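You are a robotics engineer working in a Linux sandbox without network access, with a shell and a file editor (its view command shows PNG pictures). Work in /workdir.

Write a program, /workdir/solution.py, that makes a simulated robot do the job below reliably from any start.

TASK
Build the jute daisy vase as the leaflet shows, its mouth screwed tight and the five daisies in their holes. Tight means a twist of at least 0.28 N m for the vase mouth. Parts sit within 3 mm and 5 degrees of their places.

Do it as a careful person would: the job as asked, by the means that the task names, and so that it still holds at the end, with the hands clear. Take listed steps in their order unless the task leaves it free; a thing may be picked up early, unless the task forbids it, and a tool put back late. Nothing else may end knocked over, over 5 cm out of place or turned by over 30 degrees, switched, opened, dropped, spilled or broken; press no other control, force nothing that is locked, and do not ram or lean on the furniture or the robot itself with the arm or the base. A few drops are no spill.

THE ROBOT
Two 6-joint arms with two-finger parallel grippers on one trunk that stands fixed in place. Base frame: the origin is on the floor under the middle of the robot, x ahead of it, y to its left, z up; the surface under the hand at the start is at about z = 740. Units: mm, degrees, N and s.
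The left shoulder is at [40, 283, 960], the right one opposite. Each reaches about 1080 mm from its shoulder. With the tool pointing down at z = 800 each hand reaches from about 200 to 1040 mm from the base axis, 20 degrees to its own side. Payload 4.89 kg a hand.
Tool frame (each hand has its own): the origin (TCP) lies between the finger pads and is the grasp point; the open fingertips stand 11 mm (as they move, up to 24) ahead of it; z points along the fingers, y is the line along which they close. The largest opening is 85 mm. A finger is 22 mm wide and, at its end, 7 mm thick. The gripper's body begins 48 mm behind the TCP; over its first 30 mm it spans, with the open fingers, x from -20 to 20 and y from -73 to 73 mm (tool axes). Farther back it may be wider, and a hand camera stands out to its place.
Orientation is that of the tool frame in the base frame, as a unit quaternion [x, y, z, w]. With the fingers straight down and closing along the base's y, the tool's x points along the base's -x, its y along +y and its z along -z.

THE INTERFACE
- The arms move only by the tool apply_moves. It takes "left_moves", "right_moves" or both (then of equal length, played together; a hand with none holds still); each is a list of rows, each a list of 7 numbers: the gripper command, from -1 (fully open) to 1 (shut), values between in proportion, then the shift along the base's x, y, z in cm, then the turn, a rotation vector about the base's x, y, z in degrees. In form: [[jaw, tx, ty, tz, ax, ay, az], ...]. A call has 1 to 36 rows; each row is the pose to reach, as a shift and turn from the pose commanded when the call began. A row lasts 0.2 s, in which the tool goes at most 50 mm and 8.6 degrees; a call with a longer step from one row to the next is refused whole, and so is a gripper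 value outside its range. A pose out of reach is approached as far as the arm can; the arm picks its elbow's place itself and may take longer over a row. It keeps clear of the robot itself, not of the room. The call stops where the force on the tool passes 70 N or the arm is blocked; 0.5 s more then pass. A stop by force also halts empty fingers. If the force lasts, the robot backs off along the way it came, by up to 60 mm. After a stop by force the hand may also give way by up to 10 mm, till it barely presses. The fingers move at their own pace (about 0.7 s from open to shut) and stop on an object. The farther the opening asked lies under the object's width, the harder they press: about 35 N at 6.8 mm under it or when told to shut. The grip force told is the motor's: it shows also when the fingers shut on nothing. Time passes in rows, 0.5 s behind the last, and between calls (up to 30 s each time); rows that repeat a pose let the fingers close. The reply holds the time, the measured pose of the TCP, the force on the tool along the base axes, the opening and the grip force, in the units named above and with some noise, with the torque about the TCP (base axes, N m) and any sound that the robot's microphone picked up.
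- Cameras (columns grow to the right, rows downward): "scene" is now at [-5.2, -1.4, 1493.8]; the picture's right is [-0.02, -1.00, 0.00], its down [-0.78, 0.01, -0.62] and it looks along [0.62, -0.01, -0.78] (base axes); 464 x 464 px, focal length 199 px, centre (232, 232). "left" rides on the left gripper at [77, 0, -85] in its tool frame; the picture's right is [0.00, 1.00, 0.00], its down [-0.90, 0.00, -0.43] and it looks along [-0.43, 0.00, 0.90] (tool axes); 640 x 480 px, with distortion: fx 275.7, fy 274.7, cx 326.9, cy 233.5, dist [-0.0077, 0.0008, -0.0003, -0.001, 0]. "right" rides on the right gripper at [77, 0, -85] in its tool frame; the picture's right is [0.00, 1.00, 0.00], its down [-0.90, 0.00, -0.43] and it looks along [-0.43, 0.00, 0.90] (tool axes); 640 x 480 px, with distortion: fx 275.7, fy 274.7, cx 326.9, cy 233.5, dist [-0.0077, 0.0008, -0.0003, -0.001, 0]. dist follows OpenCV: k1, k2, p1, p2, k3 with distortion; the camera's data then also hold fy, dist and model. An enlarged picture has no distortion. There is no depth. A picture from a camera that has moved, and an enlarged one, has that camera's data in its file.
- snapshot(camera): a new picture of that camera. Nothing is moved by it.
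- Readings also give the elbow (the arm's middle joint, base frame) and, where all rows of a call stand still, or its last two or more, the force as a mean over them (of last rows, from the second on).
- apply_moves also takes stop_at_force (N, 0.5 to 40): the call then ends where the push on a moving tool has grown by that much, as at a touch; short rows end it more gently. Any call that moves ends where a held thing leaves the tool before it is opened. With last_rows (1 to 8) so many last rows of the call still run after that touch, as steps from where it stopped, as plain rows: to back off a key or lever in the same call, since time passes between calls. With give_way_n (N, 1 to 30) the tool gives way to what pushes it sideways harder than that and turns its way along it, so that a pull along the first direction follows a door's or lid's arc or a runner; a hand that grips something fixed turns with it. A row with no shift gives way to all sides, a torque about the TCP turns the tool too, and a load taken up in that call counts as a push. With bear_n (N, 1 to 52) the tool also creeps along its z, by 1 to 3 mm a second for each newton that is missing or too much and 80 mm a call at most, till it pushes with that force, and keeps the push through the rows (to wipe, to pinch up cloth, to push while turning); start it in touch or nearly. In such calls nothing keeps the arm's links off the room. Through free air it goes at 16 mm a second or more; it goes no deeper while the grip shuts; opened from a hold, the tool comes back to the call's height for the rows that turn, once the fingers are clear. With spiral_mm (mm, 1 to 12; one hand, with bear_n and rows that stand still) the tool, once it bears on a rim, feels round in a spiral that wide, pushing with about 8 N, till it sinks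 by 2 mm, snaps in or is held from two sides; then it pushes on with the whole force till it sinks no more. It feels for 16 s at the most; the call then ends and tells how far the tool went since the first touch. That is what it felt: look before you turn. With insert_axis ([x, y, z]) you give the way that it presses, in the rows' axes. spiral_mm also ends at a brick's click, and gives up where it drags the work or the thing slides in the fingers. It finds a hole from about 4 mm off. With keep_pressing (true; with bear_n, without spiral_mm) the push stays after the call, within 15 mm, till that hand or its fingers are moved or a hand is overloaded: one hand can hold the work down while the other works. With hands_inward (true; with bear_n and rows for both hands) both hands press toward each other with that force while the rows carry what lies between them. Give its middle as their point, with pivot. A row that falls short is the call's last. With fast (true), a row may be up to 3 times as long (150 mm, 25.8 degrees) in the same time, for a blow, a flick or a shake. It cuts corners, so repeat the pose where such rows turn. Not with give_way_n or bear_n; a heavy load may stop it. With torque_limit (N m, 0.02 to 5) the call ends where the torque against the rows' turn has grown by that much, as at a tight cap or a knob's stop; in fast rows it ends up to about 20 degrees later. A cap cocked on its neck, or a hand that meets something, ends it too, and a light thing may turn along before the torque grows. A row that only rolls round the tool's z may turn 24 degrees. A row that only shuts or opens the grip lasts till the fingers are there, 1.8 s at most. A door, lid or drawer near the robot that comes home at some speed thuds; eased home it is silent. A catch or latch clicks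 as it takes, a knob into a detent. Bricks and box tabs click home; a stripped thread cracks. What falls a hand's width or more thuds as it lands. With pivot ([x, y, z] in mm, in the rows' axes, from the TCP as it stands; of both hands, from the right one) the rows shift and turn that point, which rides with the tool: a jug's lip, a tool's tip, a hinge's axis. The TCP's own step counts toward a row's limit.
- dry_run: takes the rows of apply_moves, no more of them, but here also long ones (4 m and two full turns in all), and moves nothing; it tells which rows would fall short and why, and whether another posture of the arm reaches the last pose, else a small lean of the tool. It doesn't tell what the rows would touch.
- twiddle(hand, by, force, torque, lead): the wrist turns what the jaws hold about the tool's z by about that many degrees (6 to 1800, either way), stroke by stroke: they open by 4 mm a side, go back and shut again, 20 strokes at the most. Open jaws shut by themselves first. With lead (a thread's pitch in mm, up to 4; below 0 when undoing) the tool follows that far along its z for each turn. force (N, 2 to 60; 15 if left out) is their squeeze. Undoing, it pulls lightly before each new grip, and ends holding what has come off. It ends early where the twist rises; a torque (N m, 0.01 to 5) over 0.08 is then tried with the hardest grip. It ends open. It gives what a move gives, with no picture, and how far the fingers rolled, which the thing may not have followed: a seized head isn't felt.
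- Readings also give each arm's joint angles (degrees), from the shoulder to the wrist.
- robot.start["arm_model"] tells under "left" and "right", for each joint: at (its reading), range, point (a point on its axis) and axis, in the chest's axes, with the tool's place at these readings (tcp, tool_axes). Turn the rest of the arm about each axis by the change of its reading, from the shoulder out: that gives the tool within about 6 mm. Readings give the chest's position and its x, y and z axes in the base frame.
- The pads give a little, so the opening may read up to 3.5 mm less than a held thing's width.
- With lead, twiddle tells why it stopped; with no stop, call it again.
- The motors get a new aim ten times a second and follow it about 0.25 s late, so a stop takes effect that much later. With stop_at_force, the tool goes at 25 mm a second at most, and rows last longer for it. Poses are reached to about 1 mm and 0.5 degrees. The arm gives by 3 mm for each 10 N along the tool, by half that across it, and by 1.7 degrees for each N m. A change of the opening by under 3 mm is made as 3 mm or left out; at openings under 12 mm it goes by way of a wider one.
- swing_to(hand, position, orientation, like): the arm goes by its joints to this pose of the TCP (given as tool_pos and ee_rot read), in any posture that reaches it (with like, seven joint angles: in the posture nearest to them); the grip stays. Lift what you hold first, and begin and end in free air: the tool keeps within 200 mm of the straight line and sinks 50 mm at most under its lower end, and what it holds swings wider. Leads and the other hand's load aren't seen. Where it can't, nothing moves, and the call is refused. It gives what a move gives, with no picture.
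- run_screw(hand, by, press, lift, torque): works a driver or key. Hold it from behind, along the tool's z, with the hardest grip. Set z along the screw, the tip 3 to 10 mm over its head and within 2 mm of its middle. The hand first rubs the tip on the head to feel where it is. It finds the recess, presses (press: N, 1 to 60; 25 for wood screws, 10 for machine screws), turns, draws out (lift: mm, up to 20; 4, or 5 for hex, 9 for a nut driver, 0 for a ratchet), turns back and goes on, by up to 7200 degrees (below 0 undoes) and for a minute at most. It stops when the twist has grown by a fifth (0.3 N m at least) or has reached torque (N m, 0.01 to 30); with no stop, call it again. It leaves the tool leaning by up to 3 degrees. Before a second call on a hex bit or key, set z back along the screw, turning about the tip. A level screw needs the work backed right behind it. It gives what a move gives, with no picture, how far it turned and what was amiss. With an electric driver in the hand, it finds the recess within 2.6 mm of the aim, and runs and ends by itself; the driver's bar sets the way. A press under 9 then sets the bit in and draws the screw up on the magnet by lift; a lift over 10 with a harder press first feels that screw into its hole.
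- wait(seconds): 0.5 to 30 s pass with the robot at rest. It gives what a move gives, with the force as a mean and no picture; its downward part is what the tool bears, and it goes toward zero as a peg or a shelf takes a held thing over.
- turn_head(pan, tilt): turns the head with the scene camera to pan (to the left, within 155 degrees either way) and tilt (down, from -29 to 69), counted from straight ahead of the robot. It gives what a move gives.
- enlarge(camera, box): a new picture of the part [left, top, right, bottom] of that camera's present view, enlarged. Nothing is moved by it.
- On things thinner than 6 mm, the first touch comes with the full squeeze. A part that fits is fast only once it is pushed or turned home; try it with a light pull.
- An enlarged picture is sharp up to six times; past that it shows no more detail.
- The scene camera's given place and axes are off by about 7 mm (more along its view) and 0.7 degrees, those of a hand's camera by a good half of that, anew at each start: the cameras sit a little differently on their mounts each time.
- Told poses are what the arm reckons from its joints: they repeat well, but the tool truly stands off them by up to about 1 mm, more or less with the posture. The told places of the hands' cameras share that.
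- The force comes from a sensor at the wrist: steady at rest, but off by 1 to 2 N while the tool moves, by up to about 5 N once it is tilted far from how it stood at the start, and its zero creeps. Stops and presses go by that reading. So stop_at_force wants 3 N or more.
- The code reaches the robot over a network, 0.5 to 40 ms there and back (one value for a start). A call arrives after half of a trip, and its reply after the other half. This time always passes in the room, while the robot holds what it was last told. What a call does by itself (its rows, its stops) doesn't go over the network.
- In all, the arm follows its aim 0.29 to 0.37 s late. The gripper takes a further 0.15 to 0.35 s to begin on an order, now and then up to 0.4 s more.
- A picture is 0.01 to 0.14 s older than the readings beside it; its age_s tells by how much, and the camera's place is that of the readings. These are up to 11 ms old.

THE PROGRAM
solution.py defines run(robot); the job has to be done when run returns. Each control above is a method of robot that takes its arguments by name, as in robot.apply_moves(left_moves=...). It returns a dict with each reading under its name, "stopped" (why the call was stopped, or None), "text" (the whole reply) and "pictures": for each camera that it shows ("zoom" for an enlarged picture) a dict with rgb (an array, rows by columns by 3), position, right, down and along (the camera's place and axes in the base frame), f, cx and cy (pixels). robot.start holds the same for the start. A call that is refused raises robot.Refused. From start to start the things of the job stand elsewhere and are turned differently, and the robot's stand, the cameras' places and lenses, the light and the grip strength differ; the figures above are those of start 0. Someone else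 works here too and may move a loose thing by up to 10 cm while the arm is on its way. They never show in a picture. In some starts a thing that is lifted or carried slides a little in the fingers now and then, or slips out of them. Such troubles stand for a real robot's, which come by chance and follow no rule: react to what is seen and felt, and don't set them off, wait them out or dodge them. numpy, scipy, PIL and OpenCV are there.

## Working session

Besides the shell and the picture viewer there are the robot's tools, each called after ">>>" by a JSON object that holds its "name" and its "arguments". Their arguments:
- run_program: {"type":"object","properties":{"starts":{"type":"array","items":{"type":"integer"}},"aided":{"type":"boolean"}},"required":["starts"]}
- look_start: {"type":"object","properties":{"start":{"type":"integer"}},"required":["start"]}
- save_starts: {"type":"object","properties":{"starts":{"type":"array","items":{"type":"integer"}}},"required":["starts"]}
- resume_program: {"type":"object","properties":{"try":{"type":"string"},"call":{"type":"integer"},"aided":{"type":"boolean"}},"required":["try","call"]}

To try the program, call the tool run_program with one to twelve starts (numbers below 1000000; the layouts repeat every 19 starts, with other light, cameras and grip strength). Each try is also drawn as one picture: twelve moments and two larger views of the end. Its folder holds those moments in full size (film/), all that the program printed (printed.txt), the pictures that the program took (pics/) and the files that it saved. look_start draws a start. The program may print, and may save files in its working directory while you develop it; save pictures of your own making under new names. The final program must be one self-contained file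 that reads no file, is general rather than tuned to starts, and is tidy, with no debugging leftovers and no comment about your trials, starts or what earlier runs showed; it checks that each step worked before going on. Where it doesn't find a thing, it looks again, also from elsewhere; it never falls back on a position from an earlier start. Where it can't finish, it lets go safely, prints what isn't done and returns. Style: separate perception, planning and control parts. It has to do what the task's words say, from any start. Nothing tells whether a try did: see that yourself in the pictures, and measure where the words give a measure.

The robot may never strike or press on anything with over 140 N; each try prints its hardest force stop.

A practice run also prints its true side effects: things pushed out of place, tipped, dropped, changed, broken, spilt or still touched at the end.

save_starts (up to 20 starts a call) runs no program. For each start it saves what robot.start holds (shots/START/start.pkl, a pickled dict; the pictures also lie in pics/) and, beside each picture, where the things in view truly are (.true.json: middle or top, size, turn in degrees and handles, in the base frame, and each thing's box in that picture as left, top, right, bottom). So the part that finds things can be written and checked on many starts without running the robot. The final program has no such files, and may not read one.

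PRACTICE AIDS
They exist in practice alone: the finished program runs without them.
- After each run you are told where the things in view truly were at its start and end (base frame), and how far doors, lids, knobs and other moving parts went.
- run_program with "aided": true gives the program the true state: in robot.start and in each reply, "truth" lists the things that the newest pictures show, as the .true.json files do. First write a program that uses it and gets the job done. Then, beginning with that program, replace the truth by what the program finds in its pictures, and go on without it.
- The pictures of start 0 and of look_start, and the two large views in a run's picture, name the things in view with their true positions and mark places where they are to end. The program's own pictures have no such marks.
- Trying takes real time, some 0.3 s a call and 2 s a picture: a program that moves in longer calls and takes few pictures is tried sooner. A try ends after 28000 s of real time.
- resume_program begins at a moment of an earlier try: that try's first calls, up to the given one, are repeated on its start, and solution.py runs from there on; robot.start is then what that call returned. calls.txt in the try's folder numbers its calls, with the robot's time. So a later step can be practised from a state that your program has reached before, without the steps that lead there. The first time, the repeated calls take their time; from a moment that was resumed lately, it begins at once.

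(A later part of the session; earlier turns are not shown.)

```bash
cd /workdir && wc -l src/*.py
```

```text
    18 src/10_head.py
    93 src/20_geometry.py
   171 src/22_kit.py
    69 src/24_world.py
   139 src/30_views.py
   145 src/32_edges.py
    65 src/34_fixtures.py
   299 src/36_parts.py
   164 src/38_close.py
   188 src/50_motion.py
   221 src/52_grasps.py
   162 src/60_control.py
   471 src/70_job.py
  2205 total
```

```bash
cd /workdir && cat src/10_head.py src/20_geometry.py src/22_kit.py src/24_world.py
```

```text
"""Builds the jute daisy vase: five rings, the screwed mouth, the stem block and five daisies.

Parts of this file: kit and geometry, perception, planning, control, and the job itself.
Lengths are in mm and angles in degrees; poses are in the base frame unless said otherwise.
"""
from collections import Counter
from contextlib import contextmanager, suppress
from copy import copy
from dataclasses import dataclass, field, replace
from functools import lru_cache
from itertools import combinations, product

import cv2
import numpy as np
from scipy import ndimage
from scipy.optimize import least_squares
from scipy.spatial.transform import Rotation

# ======================================================================================
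# Geometry
# ======================================================================================

X, Y, Z = np.eye(3)


def unit(v):
    v = np.asarray(v, float)
    return v / np.linalg.norm(v, axis=-1, keepdims=True)


def norm(v):
    return np.linalg.norm(v, axis=-1)


def angle_between(a, b):
    return np.degrees(np.arccos(np.clip(np.sum(unit(a) * unit(b), -1), -1, 1)))


def signed_angle(a, b, axis):
    return np.degrees(np.arctan2(np.cross(a, b) @ axis, a @ b - (a @ axis) * (b @ axis)))


def heading(degrees):
    return np.array([np.cos(np.radians(degrees)), np.sin(np.radians(degrees)), 0.0])


def turn(axis, degrees):
    return cv2.Rodrigues(unit(axis) * np.radians(degrees))[0]


def turn_onto(a, b):
    """The least rotation that takes direction a to direction b."""
    axis = np.cross(a, b)
    return turn(axis, angle_between(a, b)) if norm(axis) > 1e-9 else np.eye(3)


def rotation_vector(rot):
    return np.degrees(Rotation.from_matrix(rot).as_rotvec())


def turn_between(a, b):
    """The angle between two orientations."""
    return np.degrees(np.arccos(np.clip((np.sum(a * b) - 1) / 2, -1, 1)))


def frame(z, x=None):
    """Axes with the given z, and with x as near to the given one as can be."""
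    z = unit(z)
    x = np.asarray(x, float) if x is not None else X if abs(z[0]) < 0.8 else Y
    x = unit(x - z * (x @ z))
    return np.column_stack([x, np.cross(z, x), z])


def at_height(point, z):
    return np.array([point[0], point[1], z])


class Pose:
    """A rigid placement. Calling it takes points from its own frame to the outer one."""

    def __init__(self, pos=(0, 0, 0), rot=np.eye(3)):
        self.pos, self.rot = np.array(pos, float), np.array(rot, float)

    def __call__(self, points):
        return np.asarray(points, float) @ self.rot.T + self.pos

    def __matmul__(self, other):
        return Pose(self(other.pos), self.rot @ other.rot)

    def local(self, points):
        return (np.asarray(points, float) - self.pos) @ self.rot

    def inverse(self):
        return Pose(-self.pos @ self.rot, self.rot.T)

    def shifted(self, by):
        return Pose(self.pos + by, self.rot)

    def turned(self, rot, about):
        return Pose(about + rot @ (self.pos - about), rot @ self.rot)

    @property
    def axis(self):
        return self.rot[:, 2]


def small_pose(v):
    """A pose from three shifts and three turns."""
    return Pose(v[:3], cv2.Rodrigues(np.radians(np.asarray(v[3:6], float)))[0])


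@dataclass(frozen=True)
class Cylinder:
    """A cylinder along z, in the frame of the thing that it belongs to."""
    low: float
    high: float
    radius: float
    bevel: float = 0.0
    x: float = 0.0
    y: float = 0.0

    def distance(self, p):
        out = np.hypot(p[..., 0] - self.x, p[..., 1] - self.y) - self.radius
        return corner_distance(np.stack([out, np.maximum(self.low - p[..., 2], p[..., 2] - self.high)], -1))

    def surface(self, spacing=6.0):
        heights = np.linspace(self.low, self.high, int((self.high - self.low) / spacing) + 2)
        around = np.linspace(0, 360, max(4, int(2 * np.pi * self.radius / spacing)), endpoint=False)
        return np.array([self.radius * heading(a) + [self.x, self.y, z] for a in around for z in heights])


@dataclass(frozen=True)
class Box:
    """A box along the axes of the thing that it belongs to, between two corners."""
    low: tuple
    high: tuple

    def distance(self, p):
        return corner_distance(np.maximum(np.subtract(self.low, p), np.subtract(p, self.high)))

    def surface(self, spacing=np.inf):
        """Points along the twelve edges."""
        ticks = [np.linspace(a, b, int((b - a) / spacing) + 2) for a, b in zip(self.low, self.high)]
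        points = np.array(list(product(*ticks)))
        return points[np.sum((points == self.low) | (points == self.high), 1) >= 2]


def corner_distance(beyond):
    return norm(np.maximum(beyond, 0)) + np.minimum(beyond.max(-1), 0)


# ======================================================================================
# The kit and the robot's hand
# ======================================================================================

TABLE_Z = 740.0
BOARD_Z = TABLE_Z + 9


@dataclass(frozen=True)
class Kind:
    """A kind of part. Its z points up once it is built in; the first body is the one to grip."""
    name: str
    shape: str
    tint: tuple          # log red/green, log blue/green and log brightness, against the board's
    bodies: tuple
    bores: tuple = ()

    @property
    def radius(self):
        return self.bodies[0].radius

    @property
    def soft(self):
        """Whether it gives between the fingers."""
        return self.shape in ("ring", "daisy")

    @property
    def pinch(self):
        """How far under its width the fingers are to shut."""
        return {"ring": 0.44 * self.radius, "daisy": 0.58 * self.radius}.get(self.shape, 10.0)

    @property
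    def top(self):
        return max(body.high for body in self.bodies)

    @property
    def bottom(self):
        return min(body.low for body in self.bodies)


def ring(name, diameter, tint):
    return Kind(f"{name} ring", "ring", tint, (Cylinder(-9.5, 9.5, diameter / 2, 2.3),), (Cylinder(-9.5, 9.5, 14.65),))


def daisy(name, diameter, length, tint):
    return Kind(f"{name} daisy", "daisy", tint,
                (Cylinder(-4.5, 4.5, diameter / 2, 0.7), Cylinder(4.5 - length, -4.5, 2.3)))


HOLE_DEPTH = 22.0
HOLES = {"middle": (0, 0), "far": (19.2, 0), "near": (-19.2, 0), "left": (0, 19.2), "right": (0, -19.2)}
RINGS = (ring("green", 47, (-0.05, -0.56, 0.03)), ring("cream", 55, (0.23, -0.25, 0.60)),
         ring("red", 59, (0.98, -0.25, -0.13)), ring("beige", 52, (0.34, -0.39, 0.32)),
         ring("purple", 43, (0.32, 0.09, 0.24)))
MOUTH = Kind("vase mouth", "mouth", (0.41, -0.44, 0.04), (Cylinder(-3, 15, 29.8, 1.0), Cylinder(-15, -3, 20)),
             (Cylinder(1, 15, 26.05), Cylinder(-15, 1, 14.6)))
BLOCK = Kind("stem block", "block", (0.30, -0.45, 0.52), (Cylinder(-13, 13, 25.15),),
             tuple(Cylinder(13 - HOLE_DEPTH, 13, 2.83, 0, *at) for at in HOLES.values()))
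SHORT = daisy("short red", 29, 57, (1.02, -0.24, -0.40))
MIDDLING = daisy("middling white", 29, 79, (0.22, -0.21, 0.30))
TALL = daisy("tall pink", 42, 103, (0.64, -0.08, 0.00))
POST = Kind("post", "post", (0.17, -0.22, 0.74), (Cylinder(-15, -2.5, 13.5), Cylinder(-2.5, 0, 11)))
ROUND_KINDS = (*RINGS, MOUTH, BLOCK)
DAISY_KINDS = (SHORT, MIDDLING, TALL)
THREAD_LENGTH, THREAD_PITCH = 9.0, 3.0

# The board's frame lies in the middle of its top, the leaflet's in the middle of its lower edge.
BOARD = Box((-110, -330, -9), (110, 330, 0))
NEST = Box((-53, -53, 0), (53, 53, 16))
RACK = Box((43, -313, 0), (65, -87, 24))
RACK_HOLES = [(54, -200 + 48 * k) for k in range(-2, 3)]
RACK_HOLE_DEPTH = 22.0
POST_HEIGHT = 126.0
LEAFLET = Box((0, -210, 0), (100, 210, 282))
LEAFLET_LEAN = 20.0
WALL_BEHIND_LEAFLET = 140.0


@dataclass(eq=False)
class Part:
    kind: Kind
    pose: Pose
    score: float = 0.0

    def distance(self, points):
        local = self.pose.local(points)
        return np.min([body.distance(local) for body in self.kind.bodies], 0)

    def hulls(self, grow=0.0):
        return [self.pose(Cylinder(b.low - grow, b.high + grow, b.radius + grow).surface()) for b in self.kind.bodies]


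@dataclass(frozen=True)
class Step:
    """One part of the leaflet: what it is put on, and where it then sits in that thing's frame."""
    kind: Kind
    base: Kind
    places: tuple


def daisy_step(kind, *holes):
    return Step(kind, BLOCK, tuple((*HOLES[hole], BLOCK.bores[0].low - kind.bottom) for hole in holes))


STEPS = (*(Step(kind, POST, ((0, 0, -101 + 19 * k),)) for k, kind in enumerate(RINGS)),
         Step(MOUTH, POST, ((0, 0, THREAD_LENGTH),)), Step(BLOCK, MOUTH, ((0, 0, 14),)),
         *[daisy_step(SHORT, "left", "right")] * 2, *[daisy_step(MIDDLING, "far", "near")] * 2,
         daisy_step(TALL, "middle"))


MAX_GAP = 85.0


def tip_ahead(gap):
    """How far the fingertips stand ahead of the TCP at this opening."""
    return np.sqrt(57.15 ** 2 - (gap / 2 - 4.9) ** 2) - 32.0


def finger_boxes(gap):
    """The two fingers in the tool frame, from their tips back."""
    y, z = gap / 2, tip_ahead(gap)
    steps = ((11, 7, 0, 6), (11, 13, 6, 28), (14, 22, 28, 40), (19, 32, 40, 62))
    return [Box((-x, min(s * y, s * (y + thick)), z - back), (x, max(s * y, s * (y + thick)), z - front))
            for x, thick, front, back in steps for s in (1, -1)]


HAND_BOXES = (Box((-20, -24, -70), (20, 24, -48)), Box((-20, -68, -90), (20, 68, -55)),
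              Box((-37, -37, -160), (37, 37, -90)), Box((-54, -16, -122), (-31, 16, -80)),
              Box((64, -23, -116), (98, 23, -81)))


@dataclass(eq=False)
class World:
    """What the robot knows of the table: the fixtures, the loose parts and the parts built in."""
    board: Pose
    post: Part
    leaflet: Pose = None
    loose: list = field(default_factory=list)
    built: list = field(default_factory=list)
    failed: list = field(default_factory=list)      # grasps that have led to trouble in the present step

    def steps_left(self):
        steps = list(STEPS)
        for part in self.built:
            steps.remove(next(step for step in steps if step.kind is part.kind))
        return steps

    def base_of(self, step):
        return next(part for part in [self.post, *self.built] if part.kind is step.base)

    def vase_top(self):
        return max(part.pose.pos[2] + part.kind.top for part in [self.post, *self.built])

    def grounded(self, points):
        """The points on the board or the table that lie under the given ones."""
        on_board = np.all(np.abs(self.board.local(points)[..., :2]) < BOARD.high[:2], -1)
        return points * [1, 1, 0] + np.where(on_board, BOARD_Z, TABLE_Z)[..., None] * Z

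    def flowers(self):
        """The hulls of the daisies that stand in the vase."""
        return [hull for part in self.built if part.kind in DAISY_KINDS for hull in part.hulls(1)]

    @contextmanager
    def reserved(self, kind, seat):
        """Keeps the hands clear of a seat in which a part may be."""
        part = Part(kind, seat)
        self.loose.append(part)
        try:
            yield part
        finally:
            self.loose.remove(part)

    def leaflet_face(self):
        return self.leaflet @ Pose(rot=turn(Y, LEAFLET_LEAN))

    def fixture_hulls(self):
        hulls = [self.board(box.surface()) for box in (NEST, RACK)]
        return hulls if self.leaflet is None else [*hulls, self.leaflet_face()(LEAFLET.surface(30))]

    def fixture_distances(self, points):
        local = self.board.local(points)
        distances = [np.minimum(points[..., 2] - TABLE_Z, BOARD.distance(local)), NEST.distance(local),
                     RACK.distance(local), Cylinder(-POST_HEIGHT, 0, 14).distance(self.post.pose.local(points))]
        if self.leaflet is not None:
            distances += [LEAFLET.distance(self.leaflet_face().local(points)),
                          WALL_BEHIND_LEAFLET - self.leaflet.local(points)[..., 0]]
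        return distances

    def distances(self, points, without=()):
        """How far the points are from each thing; parts that are far from all of them are left out."""
        flat = points.reshape(-1, 3)
        around = Box(flat.min(0, initial=np.inf), flat.max(0, initial=-np.inf))
        near = [part for part in self.loose + self.built if part not in without
                and around.distance(part.pose.pos) < 30 + max(part.kind.radius + 5, -part.kind.bottom)]
        return np.array(self.fixture_distances(points) + [part.distance(points) for part in near])

    def distance(self, points, without=()):
        return self.distances(points, without).min(0)
```

```bash
cd /workdir && cat src/30_views.py src/32_edges.py src/34_fixtures.py
```

```text
# ======================================================================================
# Perception: pictures and camera calibration
# ======================================================================================

MOUNT = Pose([76.5, 0, -84.3], frame([-np.sin(np.radians(25.55)), 0, np.cos(np.radians(25.55))], Y))
HAND_FOCAL, HAND_CENTRE, HAND_SIZE = 275.2, np.array([326.9, 233.5]), np.array([640, 480])


@dataclass(eq=False)
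class Camera:
    """What is known of a camera: how it sits off its told place, and how it shows the board's blue."""
    name: str
    correction: Pose = Pose()
    blue: np.ndarray = None

    def tint(self, rgb):
        level = np.log(rgb + 4) - self.blue
        return np.stack([level[..., 0] - level[..., 1], level[..., 2] - level[..., 1], level.mean(-1)], -1)


class View:
    """An undistorted picture with the place it was taken from."""

    def __init__(self, picture, camera):
        self.rgb = np.ascontiguousarray(picture["rgb"], np.float32)
        self.told = Pose(picture["position"], frame(picture["along"], picture["right"]))
        self.f = float(picture["f"])
        self.centre = np.array([picture["cx"], picture["cy"]]) - 0.5
        self.camera = camera
        self.pose = self.told @ camera.correction
        self.valid = np.ones(self.rgb.shape[:2], np.float32)

    def seen_from(self, pose):
        """The same picture, with the camera taken to be at the given pose."""
        other = copy(self)
        other.pose, other.valid = pose, self.valid.copy()
        return other

    def project(self, points):
        v = self.pose.local(points)
        return v[..., :2] / np.maximum(v[..., 2:], 1e-3) * self.f + self.centre

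    def ray(self, pixels):
        v = (np.asarray(pixels, float) - self.centre) / self.f
        return unit(np.concatenate([v, np.ones_like(v[..., :1])], -1) @ self.pose.rot.T)

    def pixel_size(self, point):
        return self.pose.local(point)[..., 2] / self.f

    def hide(self, points):
        """Marks the pixels that the hull of the given points covers as showing nothing."""
        points = points[self.pose.local(points)[:, 2] > 10]
        if len(points) > 2:
            cv2.fillConvexPoly(self.valid, cv2.convexHull(np.round(self.project(points)).astype(np.int32)), 0)

    def hide_hand(self, tool, gap):
        for box in finger_boxes(gap) + list(HAND_BOXES[:2] if self.camera.name != "scene" else HAND_BOXES):
            self.hide(tool(box.surface()))

    def read(self, image, pixels):
        """The values of an image of this view at the given pixels; zero outside."""
        flat = np.asarray(pixels, np.float32).reshape(-1, 2)
        padded = np.zeros((-(-len(flat) // 1024) * 1024, 2), np.float32)
        padded[:len(flat)] = flat
        values = cv2.remap(image, padded.reshape(-1, 1024, 2), None, cv2.INTER_LINEAR)
        return values.reshape(-1, *image.shape[2:])[:len(flat)].reshape(*pixels.shape[:-1], *image.shape[2:])

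    def sample(self, image, points):
        return self.read(image, self.project(points))

    def sees(self, points):
        return self.sample(self.valid, points) > 0.99


def plane_grid(centre, reach, step):
    x, y = np.meshgrid(*(np.arange(-r, r + step / 2, step) for r in reach), indexing="ij")
    return np.dstack([x, y, np.zeros_like(x)]) + centre


def seen_mean(views, images, points, least=1):
    """The mean of the images at the given points, over the views that show them."""
    seen = [view.sees(points) for view in views]
    total = sum(view.sample(image, points) * shows for view, image, shows in zip(views, images, seen))
    return total / np.maximum(np.sum(seen, 0), least)


def matched_pixels(views, grid):
    """Pixel pairs that show the same spot, found in copies of the views laid flat on the grid."""
    flats = []
    for view in views:
        grey = cv2.GaussianBlur(np.log(view.sample(view.rgb, grid) + 20), (0, 0), 1.0)
        seen = cv2.erode(view.sees(grid).astype(np.uint8), np.ones((27, 27)), borderValue=0)
        flats.append((grey, seen))
    half, reach, pairs = 10, 24, []
    for (i, (a, seen_a)), (j, (b, seen_b)) in combinations(enumerate(flats), 2):
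        both = seen_a & seen_b
        both[:half + reach] = both[-half - reach:] = both[:, :half + reach] = both[:, -half - reach:] = 0
        corners = cv2.goodFeaturesToTrack(a.mean(2), 120, 0.002, 9, mask=both, blockSize=9)
        for col, row in np.zeros((0, 2), int) if corners is None else corners[:, 0].astype(int):
            wide = half + reach
            score = cv2.matchTemplate(b[row - wide:row + wide + 1, col - wide:col + wide + 1],
                                      a[row - half:row + half + 1, col - half:col + half + 1], cv2.TM_CCOEFF_NORMED)
            r, c = np.unravel_index(np.argmax(score), score.shape)
            if score[r, c] < 0.9 or not (0 < r < 2 * reach and 0 < c < 2 * reach):
                continue
            patch = score[r - 1:r + 2, c - 1:c + 2].astype(float)
            slope = np.array([patch[2, 1] - patch[0, 1], patch[1, 2] - patch[1, 0]]) / 2
            mixed = (patch[2, 2] + patch[0, 0] - patch[0, 2] - patch[2, 0]) / 4
            bend = -np.array([[np.diff(patch[:, 1], 2)[0], mixed], [mixed, np.diff(patch[1], 2)[0]]])
            if np.linalg.eigvalsh(bend)[0] < 0.004:
                continue
            shift = np.array([r, c]) - reach + np.linalg.solve(bend, slope)
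            there = grid[row, col] + np.append(shift, 0) * norm(grid[0, 1] - grid[0, 0])
            pairs.append((i, j, views[i].project(grid[row, col]), views[j].project(there)))
    return pairs


def calibrate(views, grid):
    """Finds how each hand's camera sits off its told place, such that matched rays meet."""
    cameras = list(dict.fromkeys(view.camera for view in views))
    first, second, pixels_a, pixels_b = (np.array(column) for column in zip(*matched_pixels(views, grid)))
    local = [np.array([views[k].ray(p) @ views[k].pose.rot for k, p in zip(index, pixels)])
             for index, pixels in ((first, pixels_a), (second, pixels_b))]

    def misses(v):
        mounts, slack = v[:6 * len(cameras)].reshape(-1, 6), v[6 * len(cameras):].reshape(-1, 6)
        poses = [view.told @ small_pose(mounts[cameras.index(view.camera)] + s) for view, s in zip(views, slack)]
        origins, rots = np.array([p.pos for p in poses]), np.array([p.rot for p in poses])
        across = unit(np.cross(np.einsum("nij,nj->ni", rots[first], local[0]),
                               np.einsum("nij,nj->ni", rots[second], local[1])))
        miss = np.sum((origins[first] - origins[second]) * across, 1) / 0.3
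        return np.concatenate([miss / (1 + miss ** 2 / 2) ** 0.45, (mounts / [4, 4, 4, 0.5, 0.5, 0.5]).ravel(),
                               (slack / [0.3, 0.3, 0.3, 0.05, 0.05, 0.05]).ravel()])

    fit = least_squares(misses, np.zeros(6 * (len(cameras) + len(views))), max_nfev=60)
    for camera, mount in zip(cameras, fit.x.reshape(-1, 6)):
        camera.correction = small_pose(mount)


# ======================================================================================
# Perception: fitting outlines to the edges in pictures
# ======================================================================================

# How the colour changes outward across an edge.
EITHER = np.zeros(3)
BRIGHTER = np.ones(3) / 3
LESS_GREEN = np.array([0.5, -1, 0.5])


def edge(points, along, outward, change):
    """Rows of a point, the edge's direction there, the direction across it, and its change of colour."""
    points = np.asarray(points, float)
    return np.hstack([points, *(np.broadcast_to(v, points.shape) for v in (along, outward, change))])


def line_edge(start, end, outward, change, count=10):
    return edge(np.linspace(start, end, count), unit(np.subtract(end, start)), outward, change)


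def circle_edge(cylinder, z, change=EITHER):
    count = int(np.clip(2.4 * cylinder.radius, 12, 56))
    t = np.linspace(0, 2 * np.pi, count, endpoint=False)[:, None]
    outward = np.cos(t) * X + np.sin(t) * Y
    points = (cylinder.radius - cylinder.bevel) * outward + [cylinder.x, cylinder.y, z]
    return edge(points, np.cos(t) * Y - np.sin(t) * X, outward, change)


def side_edges(cylinder, eye, change):
    """The two straight lines of a cylinder's silhouette."""
    length, away = cylinder.high - cylinder.low, np.hypot(eye[0], eye[1])
    if away <= cylinder.radius or length < 4:
        return np.zeros((0, 12))
    facing, spread = np.degrees([np.arctan2(eye[1], eye[0]), np.arccos(cylinder.radius / away)])
    return np.vstack([line_edge(cylinder.radius * out + (cylinder.low + 3) * Z,
                                cylinder.radius * out + (cylinder.high - 3) * Z, out, change, int(length / 3))
                      for out in (heading(facing - spread), heading(facing + spread))])


def outline_of(kind, eye):
    """The edges of a part that show from a given place; both are in the part's frame."""
    rows = []
    for body in kind.bodies:
        if kind.shape == "daisy" and body is not kind.bodies[0]:
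            across = unit(np.cross(Z, eye) + 1e-9)
            rows += [side_edges(body, eye, LESS_GREEN), edge([body.low * Z] * 4, across, -Z, LESS_GREEN)]
        else:
            rows += [circle_edge(body, body.low), circle_edge(body, body.high), side_edges(body, eye, EITHER)]
    for bore in kind.bores:
        if kind.shape == "block":
            rows.append(circle_edge(bore, bore.high, BRIGHTER))
        else:
            rows += [circle_edge(bore, bore.high), circle_edge(bore, bore.low)][:1 + (kind.shape == "ring")]
    rows = np.vstack(rows)
    sight = rows[:, None, :3] + unit(eye - rows[:, :3])[:, None] * np.geomspace(1.5, 110, 22)[:, None]
    inside = np.any([replace(body, radius=body.radius - body.bevel).distance(sight) < -0.1 for body in kind.bodies], 0)
    for bore in kind.bores:
        inside &= bore.distance(sight) > 0.1
    return rows[~inside.any(1)]


def find_edges(view, edges, reach):
    """For each outline point: the pixel of the best edge within reach, the edge's direction and its strength."""
    points, change = edges[:, :3], edges[:, None, 9:]
    pixels = view.project(points)
    tangents = unit(view.project(points + 0.1 * edges[:, 3:6]) - pixels + 1e-12)
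    normals = tangents[:, ::-1] * [1, -1]
    normals *= np.where(np.sum(normals * (view.project(points + 0.1 * edges[:, 6:9]) - pixels), 1) < 0, -1, 1)[:, None]
    span = float(np.clip(reach / np.median(view.pixel_size(points)), 2, 60))
    steps = np.arange(-np.ceil(span) - 4, np.ceil(span) + 4.1, 0.5)
    lines = pixels[:, None] + normals[:, None] * steps[:, None]
    profile = view.read(view.rgb, lines + np.array([-1.3, 0, 1.3])[:, None, None, None] * tangents[:, None]).mean(0)
    slope = 2 * ndimage.gaussian_filter1d(profile, 2.2, axis=1, order=1)
    response = np.where(change.any(2), np.sum(slope * change, 2), np.sqrt(np.mean(slope ** 2, 2)))
    level = ndimage.uniform_filter1d(profile.mean(2), 13, axis=1) + 25
    peak = (response[:, 1:-1] >= response[:, :-2]) & (response[:, 1:-1] > response[:, 2:])
    merit = np.sqrt(np.maximum(response / level, 0))[:, 1:-1] * peak * np.exp(-(steps[1:-1] / span) ** 2)
    merit[:, np.abs(steps[1:-1]) > span] = 0
    rows, best = np.arange(len(points)), merit.argmax(1) + 1
    before, at, after = (response[rows, best + k] for k in (-1, 0, 1))
    offset = steps[best] + np.clip(0.25 * (after - before) / np.maximum(2 * at - before - after, 1e-6), -0.5, 0.5)
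    visible = np.min([view.read(view.valid, pixels + k * normals) for k in (-3, 3)], 0) > 0.99
    strength = np.where(merit.max(1) > 0, at / level[rows, best], 0)
    return pixels + normals * offset[:, None], tangents, np.where(visible, strength, np.nan)


def fit_pose(views, outline, start, spread, reaches, axes=None):
    """Moves a thing till outline(eye) lies on edges in all views.

    spread tells how far it may be off in three shifts and three turns about the given axes, else its own.
    Returns the pose and the share of the visible outline that has found an edge close by.
    """
    axes = start.rot if axes is None else axes
    pose, drift, support = start, np.zeros(6), 0.0
    scale_of = np.array(spread) * [1, 1, 1, *np.radians([1, 1, 1])]
    for reach in reaches:
        rows = []
        for view in views:
            edges = outline(pose.local(view.pose.pos))
            edges = np.hstack([pose(edges[:, :3]), edges[:, 3:6] @ pose.rot.T, edges[:, 6:9] @ pose.rot.T, edges[:, 9:]])
            found, tangents, strength = find_edges(view, edges, reach)
            across = unit(np.cross(view.ray(found), view.ray(found + tangents)))
            points = edges[:, :3]
            rows.append(np.column_stack([across @ axes, np.cross(points - pose.pos, across) @ axes,
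                                         np.sum(across * (points - view.pose.pos), 1), view.pixel_size(points), strength]))
        rows = np.vstack(rows)
        total, rows = len(rows), rows[np.isfinite(rows[:, 8])]
        slopes, miss, size = rows[:, :6] * scale_of, rows[:, 6], rows[:, 7]
        trust, scale = np.clip(rows[:, 8] / 0.016 - 0.5, 0, 1), np.maximum(0.25 * reach, 0.7 * size)
        step = np.zeros(6)
        for _ in range(5):
            weight = trust / (1 + ((miss + slopes @ step) / scale) ** 2) ** 1.5 / scale ** 2
            step = -np.linalg.solve(slopes.T @ (slopes * weight[:, None]) + np.eye(6), slopes.T @ (miss * weight) + drift)
        drift, move = drift + step, step * scale_of
        pose = Pose(pose.pos + axes @ move[:3], cv2.Rodrigues(axes @ move[3:])[0] @ pose.rot)
        close = np.abs(miss + slopes @ step) < np.maximum(0.45, 0.9 * size)
        support = np.sum(trust * close) / max(len(rows), 0.3 * total)
    return pose, support


def fit_part(views, kind, start, spread, reaches, axes=None, above=-np.inf, squash=np.eye(3)):
    """Fits a part's outline above the given height of its own frame; a matrix may squash it."""
    def outline(eye):
        rows = outline_of(kind, np.linalg.solve(squash, eye))
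        return np.hstack([rows[:, :3] @ squash, rows[:, 3:6] @ squash, rows[:, 6:]])[rows[:, 2] > above]

    return Part(kind, *fit_pose(views, outline, start, spread, reaches, axes))


def refine_by_fingers(camera, views):
    """Improves a hand camera's place with the outline of the open finger pads in its own pictures."""
    half, ahead = MAX_GAP / 2 + 0.1, tip_ahead(MAX_GAP)
    pads = np.vstack([part for s in (1, -1) for part in (
        line_edge([-11, s * half, -18], [-11, s * half, ahead - 6], -X, BRIGHTER),
        line_edge([-6, s * half, ahead], [5, s * half, ahead], Z, BRIGHTER),
        line_edge([9.7, s * (half + 0.7), ahead - 1.5], [9.7, s * (half + 5), ahead - 1.5], Z, BRIGHTER))])
    mount = MOUNT @ camera.correction
    bare = [view.seen_from(mount) for view in views]
    for view in bare:
        view.valid[:] = 1
    seen, support = fit_pose(bare, lambda eye: pads, Pose(), [0.3, 0.3, 3, 0, 0, 0], (4, 2, 1, 0.6))
    if support > 0.4:
        camera.correction = MOUNT.inverse() @ mount.shifted(-seen.pos)


# ======================================================================================
# Perception: the board, the vase's foot and the leaflet
# ======================================================================================

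def blueness(view, low, high):
    smooth = cv2.GaussianBlur(view.rgb, (0, 0), 0.8) + 4
    return np.clip(np.log(smooth[..., 2] / smooth[..., 0]), low, high) / (high - low) - low / (high - low)


def best_match(views, images, around, reach, yaws, patches, step):
    """The level pose near a point where weighted patches (box, weight) gather most of the images."""
    best, best_score = None, -np.inf
    span = np.max([np.abs([box.low, box.high]) for box, _ in patches], (0, 1))[:2]
    cells = plane_grid(np.zeros(3), np.ceil(span / step) * step, step)
    inside = [box.distance(cells) <= 0 for box, _ in patches]
    kernel = sum(mask * weight / mask.sum() for mask, (_, weight) in zip(inside, patches)).astype(np.float32)
    for yaw in yaws:
        points = Pose(around, turn(Z, yaw))(plane_grid(np.zeros(3), span + reach + step, step))
        scores = cv2.matchTemplate(seen_mean(views, images, points).astype(np.float32), kernel, cv2.TM_CCORR)
        row, col = np.unravel_index(np.argmax(scores), scores.shape)
        if scores[row, col] > best_score:
            best_score = scores[row, col]
            best = Pose(points[row + kernel.shape[0] // 2, col + kernel.shape[1] // 2], turn(Z, yaw))
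    return best, best_score


def board_outline(eye):
    """The edges of the board's top that stand clear against the table."""
    corners = np.array([[x, y, 0] for x, y in ((-1, -1), (1, -1), (1, 1), (-1, 1))]) * BOARD.high
    return np.vstack([line_edge(a, b, unit(a + b), np.array([0.5, 0, -0.5]), int(norm(b - a) / 11))
                      for a, b in zip(corners, np.roll(corners, 1, 0)) if (eye - a) @ (a + b) < 0])


def find_board(views, around, reach, yaws):
    grown = Box(np.subtract(BOARD.low, 25), np.add(BOARD.high, 25))
    pose, score = best_match(views, [blueness(view, -0.15, 0.25) for view in views], at_height(around, BOARD_Z),
                             reach, yaws, [(BOARD, 4.0), (grown, -4.0)], 4.0)
    return pose if score > 0.3 else None


def fit_board(views, start):
    return fit_pose(views, board_outline, start, [6, 6, 0, 0, 0, 2], (10, 6, 4, 2, 1.5))[0]


def measure_blue(camera, views, board):
    points = board(plane_grid(np.zeros(3), (100, 320), 5.0))
    colours = np.vstack([view.sample(view.rgb, points)[view.sees(points)] for view in views])
    camera.blue = np.median(np.log(colours + 4), 0)


def find_leaflet(views, board):
    """The leaflet's lower edge, where its white face begins behind the wood of the table."""
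    half = LEAFLET.high[1]
    patches = [(Box((2, -half, -1), (12, half, 1)), 1.0), (Box((-14, -half, -1), (-2, half, 1)), -1.0),
               (Box((2, half + 5, -1), (12, half + 35, 1)), -0.15), (Box((2, -half - 35, -1), (12, -half - 5, 1)), -0.15)]
    levels = [view.camera.blue[2] - view.camera.blue[0] for view in views]
    images = [blueness(view, level - 0.75, level - 0.5) for view, level in zip(views, levels)]
    pose, score = best_match(views, images, at_height(board([230, 0, 0]), TABLE_Z), (105, 260),
                             np.arange(-24, 25, 1.0), patches, 3.0)
    if score < 0.3:
        return None
    lower_edge = line_edge([0, -half + 10, 0], [0, half - 10, 0], X, np.array([0, 0, 1.0]), 40)
    return fit_pose(views, lambda eye: lower_edge, pose, [3, 0, 0, 0, 0, 1], (5, 3, 2))[0]
```

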